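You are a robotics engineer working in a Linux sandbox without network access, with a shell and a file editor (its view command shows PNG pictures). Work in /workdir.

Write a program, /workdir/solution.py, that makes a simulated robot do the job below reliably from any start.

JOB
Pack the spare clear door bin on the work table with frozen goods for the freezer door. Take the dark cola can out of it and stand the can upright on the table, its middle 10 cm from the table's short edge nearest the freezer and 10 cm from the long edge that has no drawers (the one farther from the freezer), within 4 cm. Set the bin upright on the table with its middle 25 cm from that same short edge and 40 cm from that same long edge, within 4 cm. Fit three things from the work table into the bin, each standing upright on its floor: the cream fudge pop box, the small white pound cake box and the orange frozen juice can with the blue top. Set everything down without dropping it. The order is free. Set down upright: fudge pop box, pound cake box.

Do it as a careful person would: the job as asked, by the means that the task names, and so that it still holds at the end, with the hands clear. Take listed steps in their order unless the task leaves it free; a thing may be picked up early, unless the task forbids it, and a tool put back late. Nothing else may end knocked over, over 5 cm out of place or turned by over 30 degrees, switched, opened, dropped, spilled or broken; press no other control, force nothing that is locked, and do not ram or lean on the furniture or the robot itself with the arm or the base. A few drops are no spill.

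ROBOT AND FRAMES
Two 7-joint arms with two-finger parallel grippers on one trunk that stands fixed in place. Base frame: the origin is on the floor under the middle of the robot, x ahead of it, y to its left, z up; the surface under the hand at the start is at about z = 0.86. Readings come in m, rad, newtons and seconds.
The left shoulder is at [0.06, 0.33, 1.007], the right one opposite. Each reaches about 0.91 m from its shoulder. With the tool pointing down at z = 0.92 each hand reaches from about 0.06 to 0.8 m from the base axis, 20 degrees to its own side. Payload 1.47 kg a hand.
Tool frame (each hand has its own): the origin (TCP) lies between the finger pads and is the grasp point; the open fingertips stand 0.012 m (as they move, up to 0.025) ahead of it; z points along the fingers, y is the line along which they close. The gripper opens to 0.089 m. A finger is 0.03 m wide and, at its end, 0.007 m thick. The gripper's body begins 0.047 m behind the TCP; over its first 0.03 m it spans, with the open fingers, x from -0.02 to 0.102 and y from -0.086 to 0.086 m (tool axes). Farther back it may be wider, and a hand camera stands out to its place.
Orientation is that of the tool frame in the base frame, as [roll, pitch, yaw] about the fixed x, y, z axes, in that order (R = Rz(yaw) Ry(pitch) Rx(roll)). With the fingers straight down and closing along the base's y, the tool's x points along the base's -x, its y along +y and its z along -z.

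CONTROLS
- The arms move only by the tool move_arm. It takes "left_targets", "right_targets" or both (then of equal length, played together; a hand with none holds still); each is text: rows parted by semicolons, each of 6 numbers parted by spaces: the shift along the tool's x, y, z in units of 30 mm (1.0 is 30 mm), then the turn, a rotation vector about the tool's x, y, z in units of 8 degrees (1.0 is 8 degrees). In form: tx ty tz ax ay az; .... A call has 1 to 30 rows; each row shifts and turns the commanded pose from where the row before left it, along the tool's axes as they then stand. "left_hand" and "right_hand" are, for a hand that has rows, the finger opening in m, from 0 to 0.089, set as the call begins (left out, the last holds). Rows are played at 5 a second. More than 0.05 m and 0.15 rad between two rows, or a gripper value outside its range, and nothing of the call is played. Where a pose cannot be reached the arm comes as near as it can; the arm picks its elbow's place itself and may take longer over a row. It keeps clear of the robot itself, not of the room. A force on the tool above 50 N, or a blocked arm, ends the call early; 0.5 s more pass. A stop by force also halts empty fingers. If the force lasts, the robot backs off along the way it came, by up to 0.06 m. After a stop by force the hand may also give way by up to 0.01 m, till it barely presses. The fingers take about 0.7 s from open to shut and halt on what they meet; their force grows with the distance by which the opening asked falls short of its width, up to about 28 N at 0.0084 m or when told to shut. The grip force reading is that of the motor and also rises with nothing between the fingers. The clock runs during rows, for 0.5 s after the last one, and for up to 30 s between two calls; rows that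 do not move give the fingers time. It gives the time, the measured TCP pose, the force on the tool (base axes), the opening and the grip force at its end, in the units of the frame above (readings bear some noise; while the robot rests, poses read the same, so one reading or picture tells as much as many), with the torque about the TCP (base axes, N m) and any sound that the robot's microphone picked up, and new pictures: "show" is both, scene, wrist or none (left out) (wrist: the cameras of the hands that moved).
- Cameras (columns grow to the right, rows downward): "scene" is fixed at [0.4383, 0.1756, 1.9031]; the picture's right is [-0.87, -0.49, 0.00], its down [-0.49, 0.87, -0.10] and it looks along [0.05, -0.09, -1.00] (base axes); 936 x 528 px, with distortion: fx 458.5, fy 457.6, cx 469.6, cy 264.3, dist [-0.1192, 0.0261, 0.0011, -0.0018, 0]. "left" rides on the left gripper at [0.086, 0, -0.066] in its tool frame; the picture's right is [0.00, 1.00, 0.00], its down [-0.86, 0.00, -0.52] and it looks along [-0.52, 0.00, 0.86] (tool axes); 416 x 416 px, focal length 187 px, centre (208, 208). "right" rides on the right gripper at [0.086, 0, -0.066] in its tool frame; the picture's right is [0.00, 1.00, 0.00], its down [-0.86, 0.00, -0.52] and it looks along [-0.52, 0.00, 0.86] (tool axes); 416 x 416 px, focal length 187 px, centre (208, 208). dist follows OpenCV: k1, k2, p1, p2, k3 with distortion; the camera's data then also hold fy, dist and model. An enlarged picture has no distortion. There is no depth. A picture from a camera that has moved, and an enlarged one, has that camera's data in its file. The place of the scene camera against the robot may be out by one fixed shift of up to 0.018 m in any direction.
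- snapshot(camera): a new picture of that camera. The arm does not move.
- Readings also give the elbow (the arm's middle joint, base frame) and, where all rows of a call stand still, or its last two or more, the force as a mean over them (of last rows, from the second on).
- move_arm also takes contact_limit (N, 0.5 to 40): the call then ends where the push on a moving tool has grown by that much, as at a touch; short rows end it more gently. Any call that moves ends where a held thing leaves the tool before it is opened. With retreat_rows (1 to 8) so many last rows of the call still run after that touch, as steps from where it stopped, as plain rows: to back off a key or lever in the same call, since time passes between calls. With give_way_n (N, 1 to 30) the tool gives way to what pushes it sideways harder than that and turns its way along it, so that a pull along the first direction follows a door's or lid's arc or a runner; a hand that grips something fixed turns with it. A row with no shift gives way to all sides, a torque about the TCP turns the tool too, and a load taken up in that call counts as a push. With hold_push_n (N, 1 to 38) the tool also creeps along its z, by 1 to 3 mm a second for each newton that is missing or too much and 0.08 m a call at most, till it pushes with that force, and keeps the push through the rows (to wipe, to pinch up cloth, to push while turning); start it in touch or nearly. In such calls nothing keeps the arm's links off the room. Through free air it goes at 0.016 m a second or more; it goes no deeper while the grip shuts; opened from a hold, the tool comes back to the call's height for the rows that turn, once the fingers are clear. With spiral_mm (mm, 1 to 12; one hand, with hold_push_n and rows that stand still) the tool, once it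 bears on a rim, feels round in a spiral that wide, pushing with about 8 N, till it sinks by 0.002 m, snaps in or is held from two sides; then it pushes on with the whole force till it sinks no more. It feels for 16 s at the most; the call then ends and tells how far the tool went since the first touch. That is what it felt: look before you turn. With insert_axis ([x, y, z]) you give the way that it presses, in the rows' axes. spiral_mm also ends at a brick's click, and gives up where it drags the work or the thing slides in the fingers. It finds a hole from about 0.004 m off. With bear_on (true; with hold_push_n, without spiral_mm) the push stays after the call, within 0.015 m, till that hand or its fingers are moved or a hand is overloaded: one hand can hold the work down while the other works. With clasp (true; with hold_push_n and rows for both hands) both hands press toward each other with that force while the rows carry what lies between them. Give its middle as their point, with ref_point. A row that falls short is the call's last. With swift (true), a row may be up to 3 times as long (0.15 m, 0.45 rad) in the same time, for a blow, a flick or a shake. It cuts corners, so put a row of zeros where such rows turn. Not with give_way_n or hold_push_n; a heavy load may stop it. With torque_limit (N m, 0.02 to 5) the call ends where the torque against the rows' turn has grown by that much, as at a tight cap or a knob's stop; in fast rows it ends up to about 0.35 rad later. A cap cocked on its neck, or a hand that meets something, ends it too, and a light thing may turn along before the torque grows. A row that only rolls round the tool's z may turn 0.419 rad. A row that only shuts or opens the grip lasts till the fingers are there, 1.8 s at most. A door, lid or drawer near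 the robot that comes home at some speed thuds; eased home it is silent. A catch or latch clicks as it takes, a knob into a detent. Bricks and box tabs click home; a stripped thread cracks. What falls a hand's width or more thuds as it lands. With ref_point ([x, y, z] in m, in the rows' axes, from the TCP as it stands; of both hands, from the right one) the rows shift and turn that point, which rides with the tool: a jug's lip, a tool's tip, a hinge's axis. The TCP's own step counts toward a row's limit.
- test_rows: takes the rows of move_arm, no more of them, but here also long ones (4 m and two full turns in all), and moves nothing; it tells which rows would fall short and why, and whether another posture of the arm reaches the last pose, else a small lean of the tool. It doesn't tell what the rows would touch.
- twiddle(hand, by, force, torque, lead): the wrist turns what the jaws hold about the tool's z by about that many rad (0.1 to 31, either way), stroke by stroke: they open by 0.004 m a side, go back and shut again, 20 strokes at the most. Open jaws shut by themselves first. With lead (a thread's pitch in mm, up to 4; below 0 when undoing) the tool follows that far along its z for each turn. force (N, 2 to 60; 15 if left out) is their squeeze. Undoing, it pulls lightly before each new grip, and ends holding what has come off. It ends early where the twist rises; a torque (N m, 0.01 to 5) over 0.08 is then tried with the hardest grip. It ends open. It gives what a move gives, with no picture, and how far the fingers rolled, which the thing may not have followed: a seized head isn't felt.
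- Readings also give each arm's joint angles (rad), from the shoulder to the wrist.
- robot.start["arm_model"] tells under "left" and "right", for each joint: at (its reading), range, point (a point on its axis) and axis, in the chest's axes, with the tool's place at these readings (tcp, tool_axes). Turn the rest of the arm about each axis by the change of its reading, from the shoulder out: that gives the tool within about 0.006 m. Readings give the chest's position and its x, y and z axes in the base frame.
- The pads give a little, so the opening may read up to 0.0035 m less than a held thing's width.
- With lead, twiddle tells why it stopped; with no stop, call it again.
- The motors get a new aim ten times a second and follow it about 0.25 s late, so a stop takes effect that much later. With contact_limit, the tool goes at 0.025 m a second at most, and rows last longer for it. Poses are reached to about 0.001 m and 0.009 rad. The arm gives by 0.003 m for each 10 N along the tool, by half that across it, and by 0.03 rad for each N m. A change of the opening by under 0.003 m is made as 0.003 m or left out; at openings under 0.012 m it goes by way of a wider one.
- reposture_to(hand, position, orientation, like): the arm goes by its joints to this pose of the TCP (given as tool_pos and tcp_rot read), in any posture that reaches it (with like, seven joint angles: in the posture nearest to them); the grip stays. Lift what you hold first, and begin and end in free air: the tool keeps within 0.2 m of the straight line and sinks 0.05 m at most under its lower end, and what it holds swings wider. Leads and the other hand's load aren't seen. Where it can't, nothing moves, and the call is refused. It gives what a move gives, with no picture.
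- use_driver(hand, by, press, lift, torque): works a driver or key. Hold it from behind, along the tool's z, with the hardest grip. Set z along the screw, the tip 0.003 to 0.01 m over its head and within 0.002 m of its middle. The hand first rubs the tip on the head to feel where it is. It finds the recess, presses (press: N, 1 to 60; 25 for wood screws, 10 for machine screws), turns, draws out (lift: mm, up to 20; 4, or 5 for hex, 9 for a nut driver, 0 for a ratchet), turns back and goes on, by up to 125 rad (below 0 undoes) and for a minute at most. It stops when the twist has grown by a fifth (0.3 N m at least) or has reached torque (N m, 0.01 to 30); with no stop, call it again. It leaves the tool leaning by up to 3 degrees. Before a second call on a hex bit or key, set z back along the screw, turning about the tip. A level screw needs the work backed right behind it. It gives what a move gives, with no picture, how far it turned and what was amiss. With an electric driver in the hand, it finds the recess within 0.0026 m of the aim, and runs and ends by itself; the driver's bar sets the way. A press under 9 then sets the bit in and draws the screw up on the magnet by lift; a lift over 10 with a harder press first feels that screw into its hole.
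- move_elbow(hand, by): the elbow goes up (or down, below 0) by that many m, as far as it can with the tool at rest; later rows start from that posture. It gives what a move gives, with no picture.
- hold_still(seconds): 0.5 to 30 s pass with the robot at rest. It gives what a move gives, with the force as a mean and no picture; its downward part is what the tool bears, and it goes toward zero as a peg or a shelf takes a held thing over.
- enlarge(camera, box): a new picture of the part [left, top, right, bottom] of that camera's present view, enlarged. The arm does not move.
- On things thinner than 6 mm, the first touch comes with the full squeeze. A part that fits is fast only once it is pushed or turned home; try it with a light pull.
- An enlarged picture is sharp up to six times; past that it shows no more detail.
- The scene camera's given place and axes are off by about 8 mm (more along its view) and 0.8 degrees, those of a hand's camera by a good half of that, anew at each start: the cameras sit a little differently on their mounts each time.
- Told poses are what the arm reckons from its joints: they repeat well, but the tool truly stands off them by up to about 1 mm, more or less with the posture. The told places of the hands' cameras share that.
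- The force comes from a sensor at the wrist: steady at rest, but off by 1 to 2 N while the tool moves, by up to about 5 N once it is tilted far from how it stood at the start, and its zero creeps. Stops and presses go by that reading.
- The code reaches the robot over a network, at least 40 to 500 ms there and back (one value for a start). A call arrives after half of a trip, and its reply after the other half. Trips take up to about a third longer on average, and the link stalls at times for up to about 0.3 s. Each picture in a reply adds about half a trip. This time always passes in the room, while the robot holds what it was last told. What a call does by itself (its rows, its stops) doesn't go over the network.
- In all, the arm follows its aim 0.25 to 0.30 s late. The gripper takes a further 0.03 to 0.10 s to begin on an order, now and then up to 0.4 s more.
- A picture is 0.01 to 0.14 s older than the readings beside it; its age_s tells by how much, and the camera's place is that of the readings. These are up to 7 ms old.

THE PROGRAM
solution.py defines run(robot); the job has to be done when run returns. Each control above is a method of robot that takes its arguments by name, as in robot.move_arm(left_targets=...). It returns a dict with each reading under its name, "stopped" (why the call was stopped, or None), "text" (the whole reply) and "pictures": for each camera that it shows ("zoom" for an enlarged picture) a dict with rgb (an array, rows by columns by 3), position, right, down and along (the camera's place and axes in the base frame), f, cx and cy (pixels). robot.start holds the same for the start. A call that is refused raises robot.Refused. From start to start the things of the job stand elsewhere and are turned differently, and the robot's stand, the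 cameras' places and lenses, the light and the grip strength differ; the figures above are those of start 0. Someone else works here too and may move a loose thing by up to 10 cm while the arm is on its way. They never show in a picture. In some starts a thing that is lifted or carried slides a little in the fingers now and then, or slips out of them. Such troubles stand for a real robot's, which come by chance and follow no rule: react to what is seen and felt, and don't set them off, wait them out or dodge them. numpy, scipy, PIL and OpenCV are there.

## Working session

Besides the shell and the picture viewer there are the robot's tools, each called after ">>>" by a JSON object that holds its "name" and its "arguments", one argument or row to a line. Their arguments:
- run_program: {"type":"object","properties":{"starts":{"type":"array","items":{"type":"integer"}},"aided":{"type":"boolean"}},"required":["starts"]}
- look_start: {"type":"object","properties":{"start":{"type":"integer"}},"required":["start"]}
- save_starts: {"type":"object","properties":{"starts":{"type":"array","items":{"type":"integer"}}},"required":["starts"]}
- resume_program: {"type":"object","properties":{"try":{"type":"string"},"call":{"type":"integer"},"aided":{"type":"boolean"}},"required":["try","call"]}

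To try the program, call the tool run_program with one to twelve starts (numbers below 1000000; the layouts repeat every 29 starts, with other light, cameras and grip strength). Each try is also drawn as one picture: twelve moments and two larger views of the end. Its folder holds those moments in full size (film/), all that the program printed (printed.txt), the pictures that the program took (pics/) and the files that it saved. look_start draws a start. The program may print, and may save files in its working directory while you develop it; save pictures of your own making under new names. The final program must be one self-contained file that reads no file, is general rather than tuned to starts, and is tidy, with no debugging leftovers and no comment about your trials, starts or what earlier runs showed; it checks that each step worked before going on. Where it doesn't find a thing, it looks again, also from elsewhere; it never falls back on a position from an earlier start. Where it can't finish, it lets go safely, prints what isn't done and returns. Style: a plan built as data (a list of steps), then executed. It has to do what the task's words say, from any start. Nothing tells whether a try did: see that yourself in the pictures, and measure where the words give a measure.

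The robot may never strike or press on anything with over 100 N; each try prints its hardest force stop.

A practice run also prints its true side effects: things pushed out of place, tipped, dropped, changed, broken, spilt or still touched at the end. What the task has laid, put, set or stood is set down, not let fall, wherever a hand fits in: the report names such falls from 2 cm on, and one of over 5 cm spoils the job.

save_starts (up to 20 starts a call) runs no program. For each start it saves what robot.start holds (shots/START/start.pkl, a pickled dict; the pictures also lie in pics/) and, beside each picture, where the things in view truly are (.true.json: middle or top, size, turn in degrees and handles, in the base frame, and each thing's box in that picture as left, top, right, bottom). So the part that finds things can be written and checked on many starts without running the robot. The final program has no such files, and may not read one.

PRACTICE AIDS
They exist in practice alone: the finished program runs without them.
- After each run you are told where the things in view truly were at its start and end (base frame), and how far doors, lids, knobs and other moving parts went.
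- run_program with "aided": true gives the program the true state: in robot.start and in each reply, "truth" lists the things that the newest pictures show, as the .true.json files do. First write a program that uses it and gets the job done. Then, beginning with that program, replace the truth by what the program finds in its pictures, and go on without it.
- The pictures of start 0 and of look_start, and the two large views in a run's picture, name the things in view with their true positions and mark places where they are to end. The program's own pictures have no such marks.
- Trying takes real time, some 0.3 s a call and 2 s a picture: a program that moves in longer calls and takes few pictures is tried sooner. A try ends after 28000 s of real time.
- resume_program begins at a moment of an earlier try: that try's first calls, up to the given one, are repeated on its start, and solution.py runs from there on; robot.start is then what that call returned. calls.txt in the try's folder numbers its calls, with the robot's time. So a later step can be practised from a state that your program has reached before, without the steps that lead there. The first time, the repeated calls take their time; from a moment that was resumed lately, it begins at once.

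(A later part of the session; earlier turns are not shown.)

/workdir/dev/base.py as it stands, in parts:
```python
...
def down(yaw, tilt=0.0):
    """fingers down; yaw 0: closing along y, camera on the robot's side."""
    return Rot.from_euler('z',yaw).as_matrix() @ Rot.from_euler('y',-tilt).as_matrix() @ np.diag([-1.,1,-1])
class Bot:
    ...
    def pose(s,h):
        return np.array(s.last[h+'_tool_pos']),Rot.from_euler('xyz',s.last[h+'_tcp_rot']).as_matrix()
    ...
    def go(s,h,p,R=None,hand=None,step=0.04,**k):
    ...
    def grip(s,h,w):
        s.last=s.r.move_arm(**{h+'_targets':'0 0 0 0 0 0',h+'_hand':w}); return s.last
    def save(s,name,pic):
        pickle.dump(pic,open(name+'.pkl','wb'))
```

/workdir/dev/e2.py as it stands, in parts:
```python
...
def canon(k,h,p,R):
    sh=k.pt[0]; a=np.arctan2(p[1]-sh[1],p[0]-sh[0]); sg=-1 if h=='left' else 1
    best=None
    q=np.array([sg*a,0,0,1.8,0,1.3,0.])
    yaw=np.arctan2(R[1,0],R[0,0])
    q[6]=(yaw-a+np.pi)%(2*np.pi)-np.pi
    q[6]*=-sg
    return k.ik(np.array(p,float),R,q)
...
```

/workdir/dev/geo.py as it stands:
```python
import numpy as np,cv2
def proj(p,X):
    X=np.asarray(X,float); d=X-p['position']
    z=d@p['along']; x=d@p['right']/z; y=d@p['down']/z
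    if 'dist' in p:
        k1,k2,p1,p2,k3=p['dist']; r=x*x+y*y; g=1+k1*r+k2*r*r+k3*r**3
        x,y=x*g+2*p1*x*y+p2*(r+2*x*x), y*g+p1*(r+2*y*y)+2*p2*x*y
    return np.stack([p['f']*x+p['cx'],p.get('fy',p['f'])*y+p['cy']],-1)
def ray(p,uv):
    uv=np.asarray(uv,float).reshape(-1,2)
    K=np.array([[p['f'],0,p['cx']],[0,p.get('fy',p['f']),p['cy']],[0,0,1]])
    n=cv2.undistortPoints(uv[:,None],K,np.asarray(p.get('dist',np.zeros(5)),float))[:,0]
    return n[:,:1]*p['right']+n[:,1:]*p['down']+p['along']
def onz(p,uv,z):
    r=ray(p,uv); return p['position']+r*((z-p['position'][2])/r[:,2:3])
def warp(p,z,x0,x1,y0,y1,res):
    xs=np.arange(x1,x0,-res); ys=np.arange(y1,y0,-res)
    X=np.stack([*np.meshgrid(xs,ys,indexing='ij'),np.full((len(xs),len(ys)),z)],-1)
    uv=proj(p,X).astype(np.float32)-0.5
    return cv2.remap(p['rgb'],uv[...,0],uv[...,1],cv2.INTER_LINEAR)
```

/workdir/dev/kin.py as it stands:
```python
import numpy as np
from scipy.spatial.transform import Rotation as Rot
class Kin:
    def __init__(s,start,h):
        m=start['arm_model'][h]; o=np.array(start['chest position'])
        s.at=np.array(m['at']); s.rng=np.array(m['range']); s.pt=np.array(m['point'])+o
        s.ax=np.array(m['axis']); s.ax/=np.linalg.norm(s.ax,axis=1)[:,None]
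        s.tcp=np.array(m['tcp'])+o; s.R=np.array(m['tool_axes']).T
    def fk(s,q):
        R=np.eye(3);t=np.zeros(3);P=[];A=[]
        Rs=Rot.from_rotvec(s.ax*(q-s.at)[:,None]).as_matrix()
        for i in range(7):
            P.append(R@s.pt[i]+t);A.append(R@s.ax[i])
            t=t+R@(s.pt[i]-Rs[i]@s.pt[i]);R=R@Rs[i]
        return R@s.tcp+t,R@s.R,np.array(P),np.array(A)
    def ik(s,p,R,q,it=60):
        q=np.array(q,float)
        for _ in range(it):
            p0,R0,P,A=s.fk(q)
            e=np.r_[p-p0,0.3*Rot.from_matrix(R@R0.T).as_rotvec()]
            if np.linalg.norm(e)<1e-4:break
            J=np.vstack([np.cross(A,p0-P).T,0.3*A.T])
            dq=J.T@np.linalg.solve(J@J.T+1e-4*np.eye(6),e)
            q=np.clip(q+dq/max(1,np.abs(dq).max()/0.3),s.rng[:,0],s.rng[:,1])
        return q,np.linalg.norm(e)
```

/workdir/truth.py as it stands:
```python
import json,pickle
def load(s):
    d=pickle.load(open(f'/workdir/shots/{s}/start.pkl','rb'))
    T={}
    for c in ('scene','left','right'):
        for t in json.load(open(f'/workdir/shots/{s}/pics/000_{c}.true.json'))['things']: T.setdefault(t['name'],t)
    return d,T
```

View /tmp/a.png

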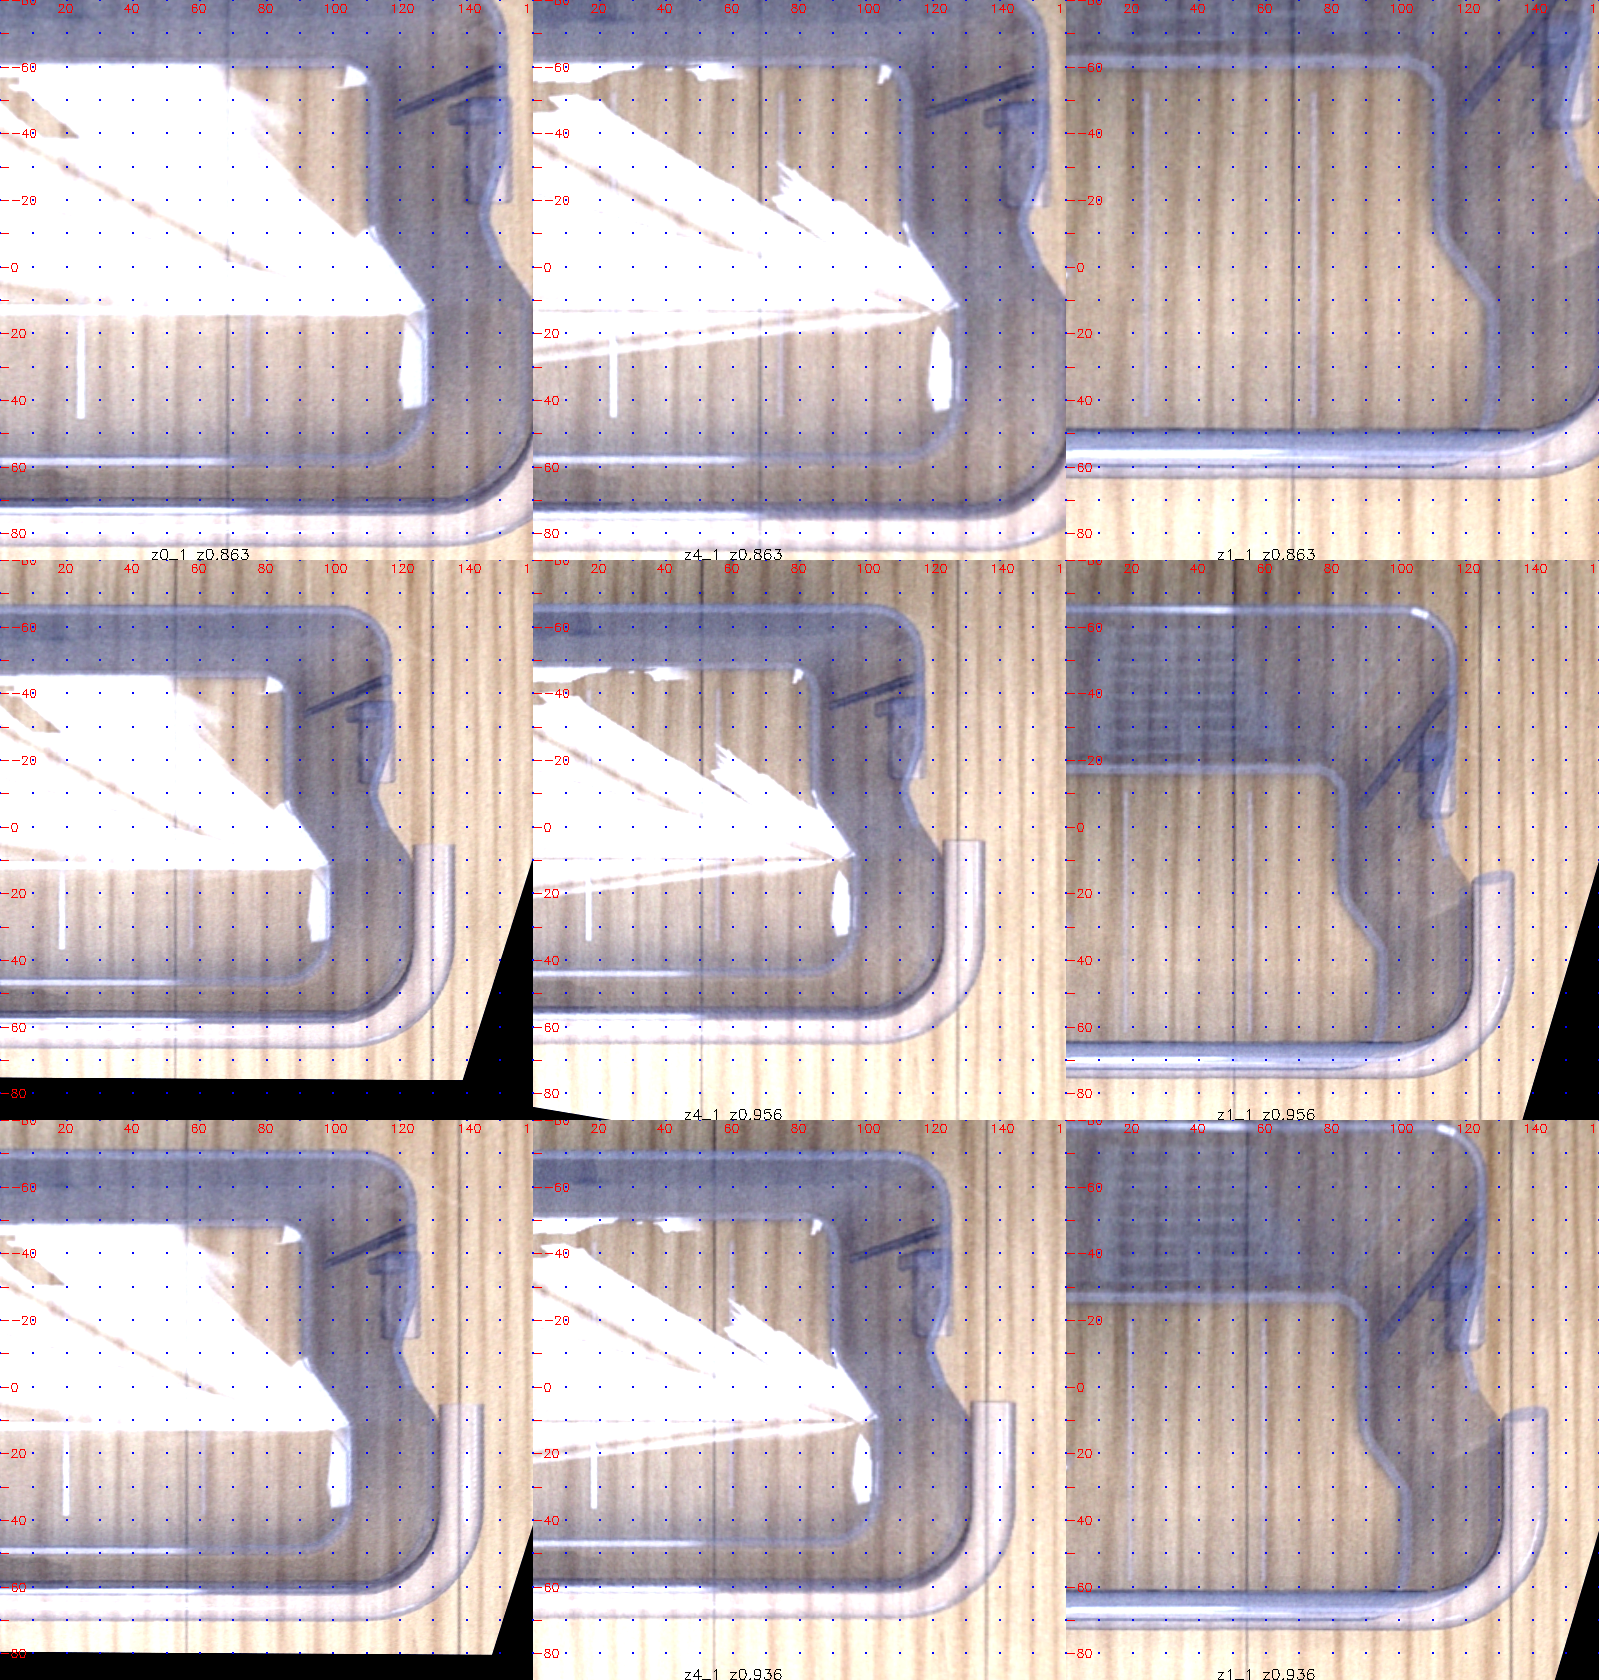

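```bash
cd /workdir; cat > dev/e3.py <<'E'
def run(robot):
    np.set_printoptions(precision=3,suppress=True,linewidth=150)
    b=Bot(robot); K={h:Kin(robot.start,h) for h in ('left','right')}
    def rep(h,p,R):
        q,e=canon(K[h],h,p,R); t=b.last['t']
        b.last=robot.reposture_to(hand=h,position=list(p),orientation=list(Rot.from_matrix(R).as_euler('xyz')),like=list(q))
    rep('right',[0.40,-0.25,1.2],down(np.pi))
    rep('left',[0.40,0.25,1.2],down(np.pi))
    from_scene=robot.start['pictures']['scene']
    n=0
    for yaw,w in ((np.pi,0.089),(np.pi/2,0.089),(np.pi/2,0.05),(np.pi/2,0.0)):
        b.go('left',[0.40,0.2,1.12],down(yaw),hand=w); b.grip('left',w)
        u,v=proj(from_scene,np.array([0.40,0.2,1.2]))
        z=robot.enlarge(camera='scene',box=[int(u-200),max(0,int(v-120)),int(u+200),max(0,int(v-120))+225]); b.save('g%d'%n,dict(z['pictures']['zoom'],pose=b.pose('left')));n+=1
E
sed -n '/^def truth/,/^def box_for/p' dev/e2.py | head -n -1 > dev/util.py; cat dev/base.py dev/kin.py dev/geo.py dev/util.py dev/e3.py > solution.py
```

```text
(no output)
```

>>> {"name": "run_program", "arguments": {
  "starts": [7],
  "aided": true
}}

```text
start 7: the program ran to its end; ended at 18 s after 14 calls; force stops 0; side effects: none; picture: runs/006_start7/film.png
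truly, at the start (base frame, m): drink can middle [0.56, 0.13, 0.921], turned 90.0 degrees; work table top [0.9, 0.1, 0.86], turned 90.0 degrees; door bin middle [0.562, 0.13, 0.908], turned 90.0 degrees; fudge pop box middle [0.55, -0.19, 0.922], turned -114.0 degrees; spare door bin top [0.56, 0.13, 0.863], turned 90.0 degrees; pound cake box middle [0.67, 0.435, 0.922], turned 150.0 degrees; frozen juice can middle [0.432, 0.348, 0.915], turned -3.0 degrees; chicken bite box middle [0.84, -0.16, 0.995], turned 176.0 degrees
truly, at the end (base frame, m): drink can middle [0.56, 0.13, 0.921], turned 90.0 degrees; work table top [0.9, 0.1, 0.86], turned 90.0 degrees; door bin middle [0.562, 0.13, 0.908], turned 90.0 degrees; fudge pop box middle [0.55, -0.19, 0.922], turned -114.0 degrees; spare door bin top [0.56, 0.13, 0.863], turned 90.0 degrees; pound cake box middle [0.67, 0.435, 0.922], turned 150.0 degrees; frozen juice can middle [0.432, 0.348, 0.915], turned -3.0 degrees
```

```bash
cd /workdir; cat > /tmp/t.py <<'E'
import sys,pickle,glob; sys.path[:0]=['/workdir','/workdir/dev']
from geo import *
d=sorted(glob.glob('runs/*'))[-1]
ims=[]
for n in range(4):
    g=pickle.load(open(f'{d}/g{n}.pkl','rb')); p,R=g['pose']
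    a=np.arange(-0.12,0.14,0.0005); z=np.arange(-0.22,0.04,0.0005)
    ax=R[:,0] if n==0 else R[:,1]
    X=p+z[:,None,None]*R[:,2]+a[None,:,None]*ax
    uv=proj(g,X).astype(np.float32)
    im=cv2.remap(g['rgb'],uv[...,0],uv[...,1],1)[...,::-1].astype(np.float32)
    im=(255*(im/255)**0.6).astype(np.uint8).copy()
    for i in range(0,520,20):
        for j in range(0,520,20): im[i:i+2,j:j+2]=(0,0,255)
        if i%40==0: cv2.putText(im,str(i//2-220),(0,i),0,0.35,(0,255,255));cv2.putText(im,str(i//2-120),(i-8,515),0,0.35,(0,255,255))
    ims.append(im[:520,:520])
cv2.imwrite('/tmp/a.png',np.vstack([np.hstack(ims[:2]),np.hstack(ims[2:])]))
E
python3 /tmp/t.py
```

```text
(no output)
```

View /tmp/a.png

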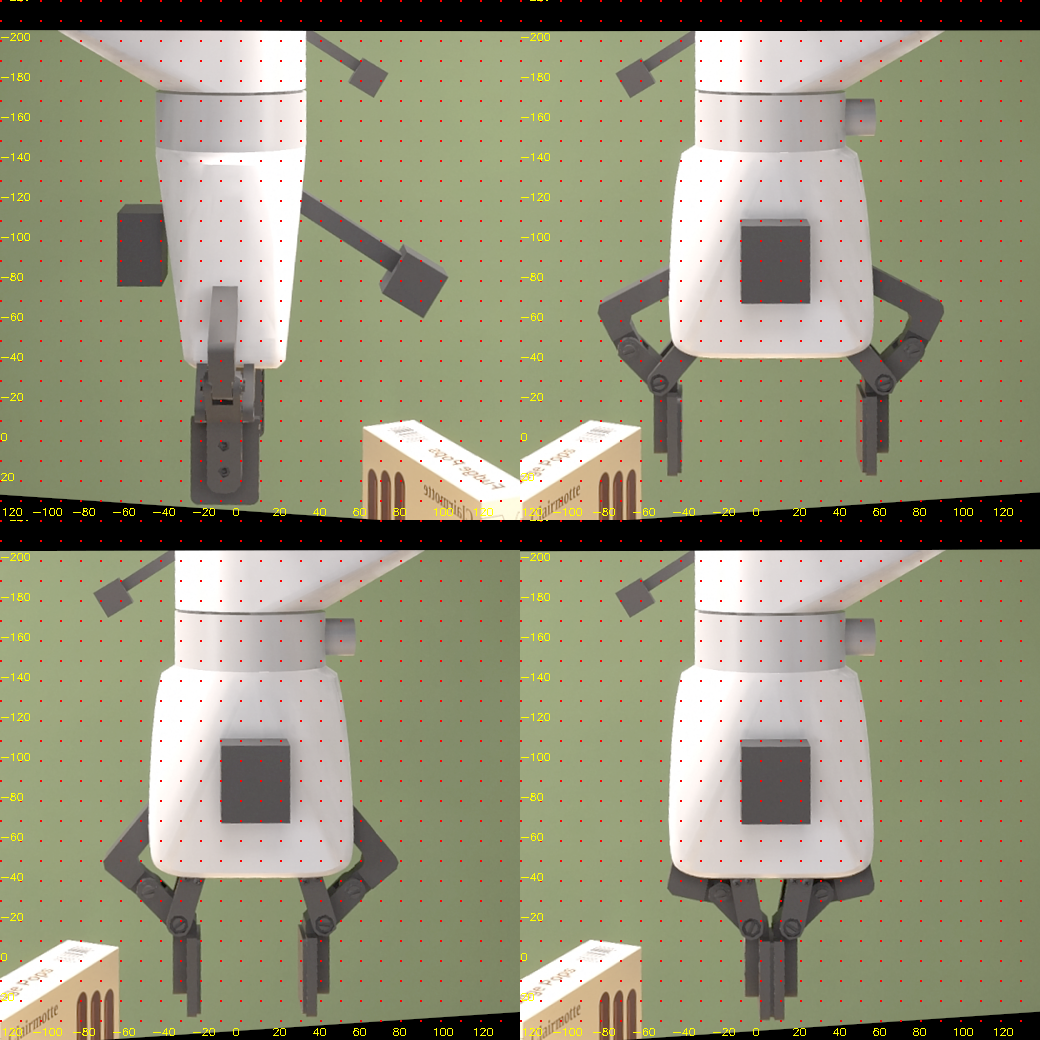

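```bash
cd /workdir; mkdir -p src; cat > src/10_head.py <<'E'
"""Pack the freezer's spare door bin.

The hand cameras are calibrated on the grain of the table top, the things are
found by fitting their shapes to the pictures, and the steps of PLAN are
carried out one by one, each checked by sight and touch before the next.

A thing's place is a 4 x 4 frame.  A hand's pose is (x, y, z, yaw, tilt): the
fingers close along a level line, turned by yaw, and lean about it by tilt.
"""
from dataclasses import dataclass, field
from itertools import combinations, product

import cv2
import numpy as np
from scipy import ndimage
from scipy.optimize import least_squares
from scipy.spatial.transform import Rotation

PI = np.pi
UP = np.array([0.0, 0.0, 1.0])


class Setback(Exception):
    """A step went wrong in a way that a fresh attempt may mend."""


# ------------------------------------------------------------------ geometry

def turn(vector):
    """The rotation matrix of a rotation vector."""
    return cv2.Rodrigues(np.array(vector, float))[0]


def frame(position=(0, 0, 0), axes=np.eye(3)):
    result = np.eye(4)
    result[:3, :3], result[:3, 3] = axes, position
    return result


def outward(place, points):
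    """Points given in a frame, seen from outside it."""
    return points @ place[:3, :3].T + place[:3, 3]


def inward(place, points):
    """Points seen from within a frame."""
    return (points - place[:3, 3]) @ place[:3, :3]


def wrap(angle, period=2 * PI):
    return (angle + period / 2) % period - period / 2


def heading(vector):
    return np.arctan2(vector[..., 1], vector[..., 0])


def unit(vectors):
    return vectors / np.maximum(np.linalg.norm(vectors, axis=-1, keepdims=True), 1e-9)


def lattice(*ranges):
    """All combinations of the values given for each coordinate."""
    return np.stack(np.meshgrid(*ranges, indexing='ij'), -1)


def tool_axes(poses):
    """The tool's axes, as columns, for one hand pose or many."""
    yaw, tilt = poses[..., 3], poses[..., 4]
    cy, sy, ct, st = np.cos(yaw), np.sin(yaw), np.cos(tilt), np.sin(tilt)
    return np.stack([np.stack([-cy * ct, -sy * ct, -st], -1),
                     np.stack([-sy, cy, 0 * yaw], -1),
                     np.stack([cy * st, sy * st, -ct], -1)], -1)


def tool_frame(pose):
    return frame(pose[:3], tool_axes(pose))


def hand_pose(tool):
    """The hand pose nearest to a tool frame."""
    return np.r_[tool[:3, 3], heading(tool[:3, 1]) - PI / 2,
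                 np.arctan2(-tool[2, 0], -tool[2, 2])]


def raised(pose, by):
    return pose + np.array([0, 0, by, 0, 0])


def backed(pose, by):
    """A pose drawn back along the fingers."""
    return pose - np.r_[by * tool_axes(pose)[:, 2], 0, 0]


def trace(waypoints, step=0.02, swing=0.12):
    """Poses at short intervals along straight legs."""
    poses = [waypoints[0]]
    for a, b in zip(waypoints, waypoints[1:]):
        count = max(np.linalg.norm((b - a)[:3]) / step, np.linalg.norm((b - a)[3:]) / swing)
        poses.extend(np.linspace(a, b, int(count) + 2)[1:])
    return np.array(poses)

E
cat > src/20_arm.py <<'E'

# ---------------------------------------------------------------------- arms

OPEN = 0.089


class Arm:
    """One arm: its readings, its reach and its moves."""

    def __init__(self, robot, side):
        self.robot, self.side, self.reply = robot, side, robot.start
        model = robot.start['arm_model'][side]
        chest = np.array(robot.start['chest position'])
        self.rest_angles, self.limits = np.array(model['at']), np.array(model['range'])
        self.points, self.axes = np.array(model['point']) + chest, unit(np.array(model['axis']))
        self.rest_tool = frame(np.array(model['tcp']) + chest, np.array(model['tool_axes']).T)
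        self.shoulder = self.points[0]
        self.sense = np.sign(self.axes[0, 2])
        self.outside = np.sign(self.shoulder[1])
        self.aim = self.tool

    def reading(self, name):
        return np.array(self.reply[f'{self.side}_{name}'], float)

    @property
    def tool(self):
        axes = Rotation.from_euler('xyz', self.reading('tcp_rot')).as_matrix()
        return frame(self.reading('tool_pos'), axes)

    @property
    def pose(self):
        return self.unwound(hand_pose(self.aim))

    @property
    def opening(self):
        return float(self.reading('gripper_width'))

    def unwound(self, pose):
        """The same pose, with its yaw counted as the last joint can reach it."""
        middle = heading(pose[:3] - self.shoulder) + PI
        return np.r_[pose[:3], middle + wrap(pose[3] - middle), pose[4]]

    def chain(self, angles):
        """Tool places and axes, joint points and joint axes for rows of joint angles."""
        axes, shift = np.tile(np.eye(3), (len(angles), 1, 1)), np.zeros((len(angles), 3))
        points, lines = [], []
        for point, line, by in zip(self.points, self.axes, (angles - self.rest_angles).T):
            points.append(axes @ point + shift)
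            lines.append(axes @ line)
            axes = axes @ Rotation.from_rotvec(by[:, None] * line).as_matrix()
            shift = points[-1] - axes @ point
        return (axes @ self.rest_tool[:3, 3] + shift, axes @ self.rest_tool[:3, :3],
                np.stack(points, 1), np.stack(lines, 1))

    def postures(self, poses):
        """Elbow-up joint angles for hand poses, and the room (rad) they leave to any limit."""
        bearing = heading(poses[:, :3] - self.shoulder)
        angles = np.tile([0, 0, 0, 1.5, 0, 1.4, 0], (len(poses), 1))
        angles[:, 0] = self.sense * bearing
        angles[:, 6] = -self.sense * (poses[:, 3] - bearing - PI)
        wanted = tool_axes(poses)
        for _ in range(25):
            place, axes, points, lines = self.chain(angles)
            twist = Rotation.from_matrix(wanted @ axes.transpose(0, 2, 1)).as_rotvec()
            error = np.concatenate([poses[:, :3] - place, 0.3 * twist], 1)
            if np.abs(error).max() < 2e-4:
                break
            rates = np.concatenate([np.cross(lines, place[:, None] - points), 0.3 * lines], 2)
            rates[:, 2] = 0
            damped = rates.transpose(0, 2, 1) @ rates + 2e-4 * np.eye(6)
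            change = (rates @ np.linalg.solve(damped, error[..., None]))[..., 0]
            angles += change / np.maximum(1, np.abs(change).max(1, keepdims=True) / 0.4)
        room = np.minimum(angles - self.limits[:, 0], self.limits[:, 1] - angles).min(1) - 0.15
        straight_elbow, straight_wrist = angles[:, 3] - 0.7, np.hypot(angles[:, 5], 0) - 0.15
        room = np.minimum(room, np.minimum(straight_elbow, straight_wrist))
        return angles, np.where(np.abs(error).max(1) < 1e-3, room, -1)

    def reaches(self, waypoints):
        return self.postures(trace(waypoints, 0.06, 0.4))[1].min() > 0

    def call(self, control, **arguments):
        self.reply = getattr(self.robot, control)(**arguments)
        return self.reply['stopped']

    def play(self, frames, opening=None, **options):
        """Lead the tool through frames; tell why it was stopped, if it was."""
        if opening is not None:
            options[f'{self.side}_hand'] = float(np.clip(opening, 0, OPEN))
        for first in range(0, len(frames), 30):
            rows = []
            for goal in frames[first:first + 30]:
                move = np.linalg.inv(self.aim) @ goal
                spin = Rotation.from_matrix(move[:3, :3]).as_rotvec(degrees=True)
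                rows.append(' '.join(f'{v:.5f}' for v in np.r_[move[:3, 3] / 0.03, spin / 8]))
                self.aim = goal
            stopped = self.call('move_arm', **{f'{self.side}_targets': '; '.join(rows)}, **options)
            if stopped or np.linalg.norm(self.tool[:3, 3] - self.aim[:3, 3]) > 0.008:
                self.aim = self.tool
                return stopped or 'the arm fell short'
        return None

    def glide(self, waypoints, step=0.04, **options):
        """Follow straight legs, easing into and out of each."""
        frames, a = [], self.pose
        for b in waypoints:
            rows = max(np.linalg.norm((b - a)[:3]) / step, np.linalg.norm((b - a)[3:]) / 0.13)
            speed = np.r_[0.4, np.ones(max(0, int(np.ceil(rows - 0.8)))), 0.4]
            frames += [tool_frame(a + (b - a) * s) for s in np.cumsum(speed) / speed.sum()]
            a = b
        return self.play(frames, **options)

    def go(self, *waypoints, **options):
        stopped = self.glide(waypoints, **options)
        if stopped:
            raise Setback(f'{self.side} arm: {stopped}')

    def feel_to(self, pose, force, step=0.004):
        """Creep toward a pose; tell whether something stopped the tool."""
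        frames = [tool_frame(p) for p in trace([self.pose, pose], step, 0.03)[1:]]
        return self.play(frames, contact_limit=force) is not None

    def set_fingers(self, opening):
        self.play([self.aim], opening)

    def raise_elbow(self):
        self.call('move_elbow', hand=self.side, by=0.2)

    def swing_to(self, pose):
        """Go by the joints into the elbow-up posture of a pose."""
        angles = self.postures(pose[None])[0][0]
        turned = Rotation.from_matrix(tool_axes(pose)).as_euler('xyz')
        stopped = self.call('reposture_to', hand=self.side, position=pose[:3].tolist(),
                            orientation=turned.tolist(), like=angles.tolist())
        self.aim = self.tool if stopped else tool_frame(pose)
        if stopped:
            raise Setback(f'{self.side} arm: {stopped}')

E
cat > /tmp/t.py <<'E'
import sys,time,types; sys.path[:0]=['/workdir','/workdir/dev']
exec(open('src/10_head.py').read()+open('src/20_arm.py').read())
from truth import load
np.set_printoptions(precision=2,suppress=True,linewidth=150)
for s in (5,8,9,15,21,28):
    d,T=load(s); a=Arm(types.SimpleNamespace(start=d),'left'); c=T['pound cake box']
    out=[]
    for k in range(4):
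        yaw=np.radians(c['yaw'])+k*PI/2
        tl=np.arange(-1.4,1.41,0.1)
        P=np.array([a.unwound(np.r_[c['centre'][:2],0.965,yaw,t]) for t in tl])
        t=time.time();q,r=a.postures(P);t=time.time()-t
        ok=tl[r>0]
        if len(ok): out.append((round(np.degrees(P[0,3])),ok.min().round(1),ok.max().round(1),q[r>0][np.abs(ok).argmin()]))
    print(s,c['centre'],t); [print('   ',o) for o in out]
for side,P in (('left',[[.42,.33,1.22,PI,0],[.55,.3,1.22,PI,-.55],[.42,.42,1.2,1.5*PI,0],[.45,.2,1.2,PI/2,0]]),('right',[[.42,-.15,1.22,PI,0],[.55,-.12,1.24,PI,-.55],[.42,-.25,1.2,.5*PI,0],[.42,-.05,1.2,1.5*PI,0]])):
    a=Arm(types.SimpleNamespace(start=d),side); print(*a.postures(np.array(P)))
E
python3 /tmp/t.py
```

```text
5 [0.866, 0.454, 0.922] 0.006688117980957031
    (51, np.float64(0.8), np.float64(1.4), array([-0.03,  1.01,  0.  ,  0.78, -0.76,  0.92, -1.94]))
    (141, np.float64(-1.4), np.float64(-0.9), array([-0.31,  1.06,  0.  ,  0.73,  0.91,  0.98, -1.37]))
    (231, np.float64(-1.4), np.float64(-0.8), array([-0.03,  1.02,  0.  ,  0.78, -0.76,  0.92,  1.2 ]))
    (321, np.float64(0.9), np.float64(1.4), array([-0.31,  1.06,  0.  ,  0.73,  0.91,  0.99,  1.77]))
8 [0.895, 0.453, 0.922] 0.007060527801513672
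    (194, np.float64(-1.4), np.float64(-0.7), array([-0.13,  1.02,  0.  ,  0.81, -0.12,  0.62,  0.18]))
    (14, np.float64(0.8), np.float64(0.9), array([-0.14,  0.94,  0.  ,  1.  , -0.19,  0.41, -2.89]))
9 [0.818, 0.422, 0.922] 0.006976127624511719
    (65, np.float64(0.7), np.float64(1.4), array([ 0.05,  0.95,  0.  ,  0.82, -0.7 ,  1.17, -1.74]))
    (155, np.float64(-1.4), np.float64(-0.4), array([-0.18,  0.89,  0.  ,  0.84,  0.26,  1.09, -0.7 ]))
    (245, np.float64(-1.4), np.float64(-0.7), array([ 0.05,  0.95,  0.  ,  0.82, -0.7 ,  1.17,  1.4 ]))
    (335, np.float64(0.4), np.float64(1.4), array([-0.18,  0.89,  0.  ,  0.84,  0.26,  1.09,  2.44]))
15 [0.831, 0.335, 0.922] 0.006953001022338867
    (215, np.float64(-1.4), np.float64(-0.5), array([ 0.07,  0.86,  0.  ,  0.95, -0.37,  0.97,  0.83]))
    (305, np.float64(0.7), np.float64(1.4), array([-0.17,  0.95,  0.  ,  0.81,  0.7 ,  1.14,  1.79]))
    (35, np.float64(0.5), np.float64(1.4), array([ 0.07,  0.86,  0.  ,  0.95, -0.37,  0.97, -2.31]))
    (125, np.float64(-1.4), np.float64(-0.7), array([-0.17,  0.96,  0.  ,  0.81,  0.7 ,  1.14, -1.35]))
21 [0.775, 0.567, 0.922] 0.006701946258544922
    (143, np.float64(-1.4), np.float64(-0.5), array([-0.44,  0.95,  0.  ,  0.74,  0.47,  1.24, -1.2 ]))
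    (233, np.float64(-1.4), np.float64(-0.4), array([-0.25,  0.84,  0.  ,  0.93, -0.28,  1.07,  0.77]))
    (323, np.float64(0.5), np.float64(1.4), array([-0.44,  0.95,  0.  ,  0.74,  0.47,  1.24,  1.94]))
    (53, np.float64(0.4), np.float64(1.4), array([-0.25,  0.84,  0.  ,  0.93, -0.28,  1.07, -2.37]))
28 [0.813, 0.332, 0.922] 0.006920576095581055
    (61, np.float64(0.6), np.float64(1.4), array([ 0.15,  0.97,  0.  ,  0.74, -0.59,  1.26, -1.79]))
    (151, np.float64(-1.4), np.float64(-0.3), array([-0.05,  0.95,  0.  ,  0.71,  0.17,  1.23, -0.59]))
    (241, np.float64(-1.4), np.float64(-0.6), array([ 0.15,  0.97,  0.  ,  0.74, -0.59,  1.26,  1.35]))
    (331, np.float64(0.3), np.float64(1.4), array([-0.05,  0.95,  0.  ,  0.71,  0.17,  1.23,  2.55]))
[[-0.   -0.27  0.    1.58  0.    1.83 -0.  ]
 [ 0.08 -0.32  0.    1.86 -0.05  1.06  0.09]
 [-0.25 -0.26  0.    1.64  0.    1.77  1.33]
 [ 0.32 -0.13  0.    1.51  0.    1.77 -1.25]] [0.88 0.91 0.94 0.81]
[[ 0.46 -0.13  0.    1.44 -0.    1.83  0.46]
 [ 0.51 -0.12  0.    1.59 -0.28  1.2   0.55]
 [ 0.22 -0.27  0.    1.64 -0.    1.77  1.79]
 [ 0.66  0.03  0.    1.32 -0.    1.79 -0.91]] [0.74 0.89 0.94 0.62]
```

```bash
cd /workdir; cat > dev/e4.py <<'E'
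SURVEY={'left':[[.45,.20,1.2,PI/2,0],[.55,.30,1.22,PI,-.55],[.42,.33,1.22,PI,0],[.40,.42,1.2,1.5*PI,0]],
 'right':[[.42,-.03,1.2,1.5*PI,0],[.55,-.12,1.24,PI,-.55],[.42,-.13,1.22,PI,0],[.40,-.25,1.2,.5*PI,0]]}
def run(robot):
    np.set_printoptions(precision=3,suppress=True,linewidth=150)
    arms={s:Arm(robot,s) for s in SURVEY}
    for s,a in arms.items():
        a.raise_elbow(); print(s,'elbow',a.reading('elbow'),a.reading('joint angles'))
        p=a.aim.copy(); p[0,3]=max(p[0,3],0.38); p[2,3]=1.2
        a.play([a.aim+(p-a.aim)*k/5 for k in range(1,6)])
        a.swing_to(np.array(SURVEY[s][2])); print(a.reading('elbow'),a.reading('joint angles'))
    arms['right'].go(np.array(SURVEY['right'][3]))
    for s,a in arms.items():
        for p in SURVEY[s]:
            a.go(np.array(p),show='wrist')
            print(s,a.reading('elbow'),a.reading('joint angles'),(a.tool-a.aim)[:3,3]*1000)
E
cat src/10_head.py src/20_arm.py dev/e4.py > solution.py
```

```text
(no output)
```

>>> {"name": "run_program", "arguments": {
  "starts": [16,20,4,6],
  "aided": true
}}

```text
start 16: the program ran to its end; ended at 52 s after 15 calls; force stops 0; side effects: none; picture: runs/007_start16/film.png
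truly, at the start (base frame, m): drink can middle [0.666, 0.1, 0.921], turned 90.0 degrees; work table top [0.9, 0.1, 0.86], turned 90.0 degrees; door bin middle [0.668, 0.1, 0.908], turned 90.0 degrees; fudge pop box middle [0.764, -0.163, 0.922], turned -125.0 degrees; spare door bin top [0.666, 0.1, 0.863], turned 90.0 degrees; pound cake box middle [0.707, 0.423, 0.922], turned -155.0 degrees; frozen juice can middle [0.511, 0.329, 0.915], turned 4.0 degrees
truly, at the end (base frame, m): drink can middle [0.666, 0.1, 0.921], turned 90.0 degrees; work table top [0.9, 0.1, 0.86], turned 90.0 degrees; door bin middle [0.668, 0.1, 0.908], turned 90.0 degrees; fudge pop box middle [0.764, -0.163, 0.922], turned -125.0 degrees; pound cake box middle [0.707, 0.423, 0.922], turned -155.0 degrees; frozen juice can middle [0.511, 0.329, 0.915], turned 4.0 degrees
left elbow [0.107 0.386 1.296] [ 1.522 -0.243 -1.243  1.723 -0.229  1.501 -2.834]
[0.033 0.33  1.303] [ 0.002 -0.269 -0.002  1.58   0.     1.829  0.003]
right elbow [ 0.057 -0.328  1.305] [ 0.616 -0.182  0.058  1.792  0.01   1.531 -2.468]
[ 0.08  -0.316  1.304] [ 0.38  -0.096  0.113  1.407  0.014  1.829  0.494]
left [0.073 0.324 1.304] [ 0.264 -0.127  0.052  1.504  0.005  1.768 -1.253] [-0.1  0.  -1.1]
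left [0.017 0.325 1.302] [-0.019 -0.321  0.075  1.857 -0.005  1.058  0.056] [-0.2  0.4 -0.7]
left [0.032 0.328 1.303] [-0.035 -0.272  0.024  1.583  0.009  1.829 -0.007] [-0.7  0.1 -0.2]
left [0.019 0.313 1.301] [-0.326 -0.328  0.049  1.693  0.019  1.777  1.293] [-0.6 -0.3 -0.2]
right [ 0.12  -0.283  1.295] [ 0.585  0.084  0.124  1.265 -0.01   1.796 -0.869] [-0.3  0.9 -0.9]
right [ 0.073 -0.319  1.304] [ 0.394 -0.12   0.103  1.588 -0.262  1.192  0.536] [-0.3  0.6 -0.3]
right [ 0.08  -0.316  1.304] [ 0.401 -0.094  0.098  1.405  0.007  1.831  0.503] [ 0.1  0.3 -0.2]
right [ 0.015 -0.34   1.301] [ 0.223 -0.333  0.005  1.7    0.005  1.775  1.799] [-0.3  0.3 -0.6]

start 20: the program ran to its end; ended at 49 s after 15 calls; force stops 0; side effects: none; picture: runs/007_start20/film.png
truly, at the start (base frame, m): drink can middle [0.56, 0.204, 0.921], turned 90.0 degrees; work table top [0.9, 0.15, 0.86], turned 90.0 degrees; door bin middle [0.562, 0.204, 0.908], turned 90.0 degrees; fudge pop box middle [0.491, -0.114, 0.922], turned 101.0 degrees; spare door bin top [0.56, 0.204, 0.863], turned 90.0 degrees; pound cake box middle [0.475, 0.512, 0.922], turned 85.0 degrees; frozen juice can middle [0.352, 0.399, 0.915], turned 178.0 degrees; sorbet tub middle [-0.13, 0.81, 1.146], turned 100.0 degrees; sorbet lid middle [-0.13, 0.81, 1.189], turned 100.0 degrees; chicken bite box middle [0.84, -0.086, 0.995], turned 176.0 degrees
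truly, at the end (base frame, m): drink can middle [0.56, 0.204, 0.921], turned 90.0 degrees; work table top [0.9, 0.15, 0.86], turned 90.0 degrees; door bin middle [0.562, 0.204, 0.908], turned 90.0 degrees; fudge pop box middle [0.491, -0.114, 0.922], turned 101.0 degrees; spare door bin top [0.56, 0.204, 0.863], turned 90.0 degrees; pound cake box middle [0.475, 0.512, 0.922], turned 85.0 degrees; frozen juice can middle [0.352, 0.399, 0.915], turned 178.0 degrees
left elbow [0.094 0.296 1.301] [-1.777 -0.288  0.536  1.815  0.145  1.576  1.883]
[0.033 0.329 1.303] [-0.007 -0.267  0.007  1.578 -0.002  1.833  0.   ]
right elbow [ 0.132 -0.283  1.292] [ 0.429  0.117  0.243  1.484 -0.028  1.545 -2.471]
[ 0.081 -0.316  1.304] [ 0.4   -0.093  0.098  1.401  0.009  1.834  0.499]
left [0.073 0.323 1.304] [ 0.253 -0.129  0.063  1.506  0.003  1.766 -1.253] [-0.3 -0.1 -0.6]
left [0.017 0.324 1.301] [-0.028 -0.323  0.086  1.859 -0.005  1.054  0.066] [-0.4 -0.8 -0.2]
left [0.033 0.327 1.303] [-0.042 -0.269  0.033  1.578  0.007  1.833 -0.007] [-0.5  0.1 -0.4]
left [0.019 0.313 1.301] [-0.332 -0.326  0.054  1.695  0.017  1.775  1.293] [-0.1 -0.3 -1. ]
right [ 0.12  -0.283  1.295] [ 0.592  0.082  0.113  1.264 -0.009  1.796 -0.871] [-0.4  0.5 -0.5]
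right [ 0.075 -0.318  1.304] [ 0.401 -0.115  0.094  1.581 -0.255  1.199  0.532] [ 0.3  0.1 -0.9]
right [ 0.08  -0.316  1.304] [ 0.408 -0.096  0.089  1.407  0.01   1.829  0.503] [-0.1 -0.2 -0.2]
right [ 0.015 -0.341  1.301] [ 0.23  -0.333  0.     1.702  0.003  1.775  1.798] [ 0.1  0.3 -0.8]

start 4: the program ran to its end; ended at 45 s after 15 calls; force stops 0; side effects: none; picture: runs/007_start4/film.png
truly, at the start (base frame, m): drink can middle [0.56, 0.034, 0.921], turned 90.0 degrees; work table top [0.9, 0.1, 0.86], turned 90.0 degrees; door bin middle [0.563, 0.034, 0.908], turned 90.0 degrees; fudge pop box middle [0.609, -0.192, 0.922], turned 27.0 degrees; spare door bin top [0.56, 0.034, 0.863], turned 90.0 degrees; pound cake box middle [0.697, 0.38, 0.897], turned 50.0 degrees; frozen juice can middle [0.547, 0.431, 0.915], turned 98.0 degrees
truly, at the end (base frame, m): drink can middle [0.56, 0.034, 0.921], turned 90.0 degrees; work table top [0.9, 0.1, 0.86], turned 90.0 degrees; door bin middle [0.563, 0.034, 0.908], turned 90.0 degrees; fudge pop box middle [0.609, -0.192, 0.922], turned 27.0 degrees; spare door bin top [0.56, 0.034, 0.863], turned 90.0 degrees; pound cake box middle [0.697, 0.38, 0.897], turned 50.0 degrees; frozen juice can middle [0.547, 0.431, 0.915], turned 98.0 degrees
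left elbow [0.014 0.418 1.288] [ 0.925 -0.506 -0.305  2.04  -0.145  1.585 -2.487]
[0.034 0.333 1.304] [ 0.052 -0.265 -0.04   1.573 -0.009  1.836  0.014]
right elbow [ 0.06  -0.333  1.305] [ 0.686 -0.183 -0.033  1.62  -0.005  1.707 -2.489]
[ 0.081 -0.316  1.304] [ 0.421 -0.094  0.077  1.403  0.009  1.833  0.497]
left [0.074 0.325 1.304] [ 0.305 -0.129  0.016  1.504  0.     1.766 -1.248] [-0.1 -0.4 -0.6]
left [0.017 0.328 1.301] [ 0.019 -0.323  0.047  1.861 -0.026  1.052  0.079] [-0.6 -0.4  0. ]
left [0.032 0.33  1.303] [ 0.007 -0.272 -0.003  1.581 -0.003  1.829  0.   ] [-0.8 -0.6  0.3]
left [0.019 0.317 1.302] [-0.288 -0.323  0.019  1.689  0.007  1.778  1.304] [-0.1  0.3 -0.3]
right [ 0.12  -0.283  1.295] [ 0.595  0.082  0.11   1.265 -0.01   1.796 -0.871] [-0.2  0.7 -0.6]
right [ 0.073 -0.319  1.304] [ 0.405 -0.122  0.093  1.593 -0.262  1.189  0.539] [ 0.1  0.1 -1. ]
right [ 0.08  -0.316  1.304] [ 0.412 -0.094  0.087  1.407  0.009  1.829  0.494] [ 0.2  0.4 -0.4]
right [ 0.015 -0.34   1.301] [ 0.229 -0.333  0.003  1.703  0.     1.772  1.801] [ 0.3  0.1 -1.3]

start 6: the program ran to its end; ended at 46 s after 15 calls; force stops 0; side effects: none; picture: runs/007_start6/film.png
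truly, at the start (base frame, m): drink can middle [0.56, 0.033, 0.921], turned 90.0 degrees; work table top [0.9, 0.1, 0.86], turned 90.0 degrees; door bin middle [0.562, 0.033, 0.908], turned 90.0 degrees; fudge pop box middle [0.53, -0.241, 0.922], turned -10.0 degrees; spare door bin top [0.56, 0.033, 0.863], turned 90.0 degrees; pound cake box middle [0.684, 0.34, 0.922], turned 19.0 degrees; frozen juice can middle [0.627, 0.296, 0.891], turned -164.0 degrees
truly, at the end (base frame, m): drink can middle [0.56, 0.033, 0.921], turned 90.0 degrees; work table top [0.9, 0.1, 0.86], turned 90.0 degrees; door bin middle [0.562, 0.033, 0.908], turned 90.0 degrees; fudge pop box middle [0.53, -0.241, 0.922], turned -10.0 degrees; spare door bin top [0.56, 0.033, 0.863], turned 90.0 degrees; pound cake box middle [0.684, 0.34, 0.922], turned 19.0 degrees; frozen juice can middle [0.627, 0.296, 0.891], turned -164.0 degrees
left elbow [-0.011  0.406  1.286] [ 0.726 -0.529 -0.182  2.03  -0.087  1.632 -2.578]
[0.032 0.331 1.303] [ 0.012 -0.271 -0.012  1.58   0.002  1.829  0.002]
right elbow [ 0.041 -0.391  1.298] [ 1.    -0.375 -0.33   1.936 -0.119  1.562 -2.45 ]
[ 0.083 -0.32   1.304] [ 0.632 -0.093 -0.112  1.401 -0.014  1.834  0.52 ]
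left [0.073 0.324 1.304] [ 0.271 -0.129  0.047  1.506  0.003  1.766 -1.253] [-0.5 -0.4 -0.9]
left [0.016 0.326 1.301] [-0.012 -0.325  0.072  1.862 -0.014  1.052  0.066] [-0.6  0.4 -0.5]
left [0.032 0.328 1.303] [-0.026 -0.271  0.021  1.578  0.003  1.829 -0.002] [-0.2  0.3  0.4]
left [0.019 0.314 1.301] [-0.316 -0.325  0.044  1.691  0.012  1.778  1.299] [-0.5 -0.5 -0.4]
right [ 0.119 -0.281  1.295] [ 0.689  0.084  0.009  1.262 -0.005  1.799 -0.874] [-0.9  0.5 -0.2]
right [ 0.076 -0.325  1.304] [ 0.627 -0.122 -0.106  1.592 -0.295  1.194  0.56 ] [ 0.1  0.5 -0.7]
right [ 0.083 -0.32   1.304] [ 0.625 -0.094 -0.101  1.405 -0.014  1.831  0.517] [-0.5  0.4 -0.8]
right [ 0.019 -0.354  1.301] [ 0.4   -0.335 -0.12   1.698 -0.044  1.777  1.847] [ 0.4  0.8 -0.6]
```

```bash
cd /workdir; ls runs; ls runs/*_start16/pics; python3 -c "
import cv2,glob,numpy as np
rows=[]
for s in (4,6):
    d=sorted(glob.glob(f'runs/*_start{s}'))[-1]
    f=[x for x in sorted(glob.glob(d+'/pics/*.png')) if '/000_' not in x]
    ims=[cv2.imread(x) for x in f]
    rows+=[np.hstack(ims[:4]),np.hstack(ims[4:])]
cv2.imwrite('/tmp/a.png',np.vstack(rows[:3]))
"
```

```text
003_start6
004_start0
005_start0
006_start7
007_start16
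007_start20
007_start4
007_start6
000_left.json
000_left.png
000_right.json
000_right.png
000_scene.json
000_scene.png
010_left.json
010_left.png
012_left.json
012_left.png
013_left.json
013_left.png
015_left.json
015_left.png
016_right.json
016_right.png
018_right.json
018_right.png
019_right.json
019_right.png
021_right.json
021_right.png
```

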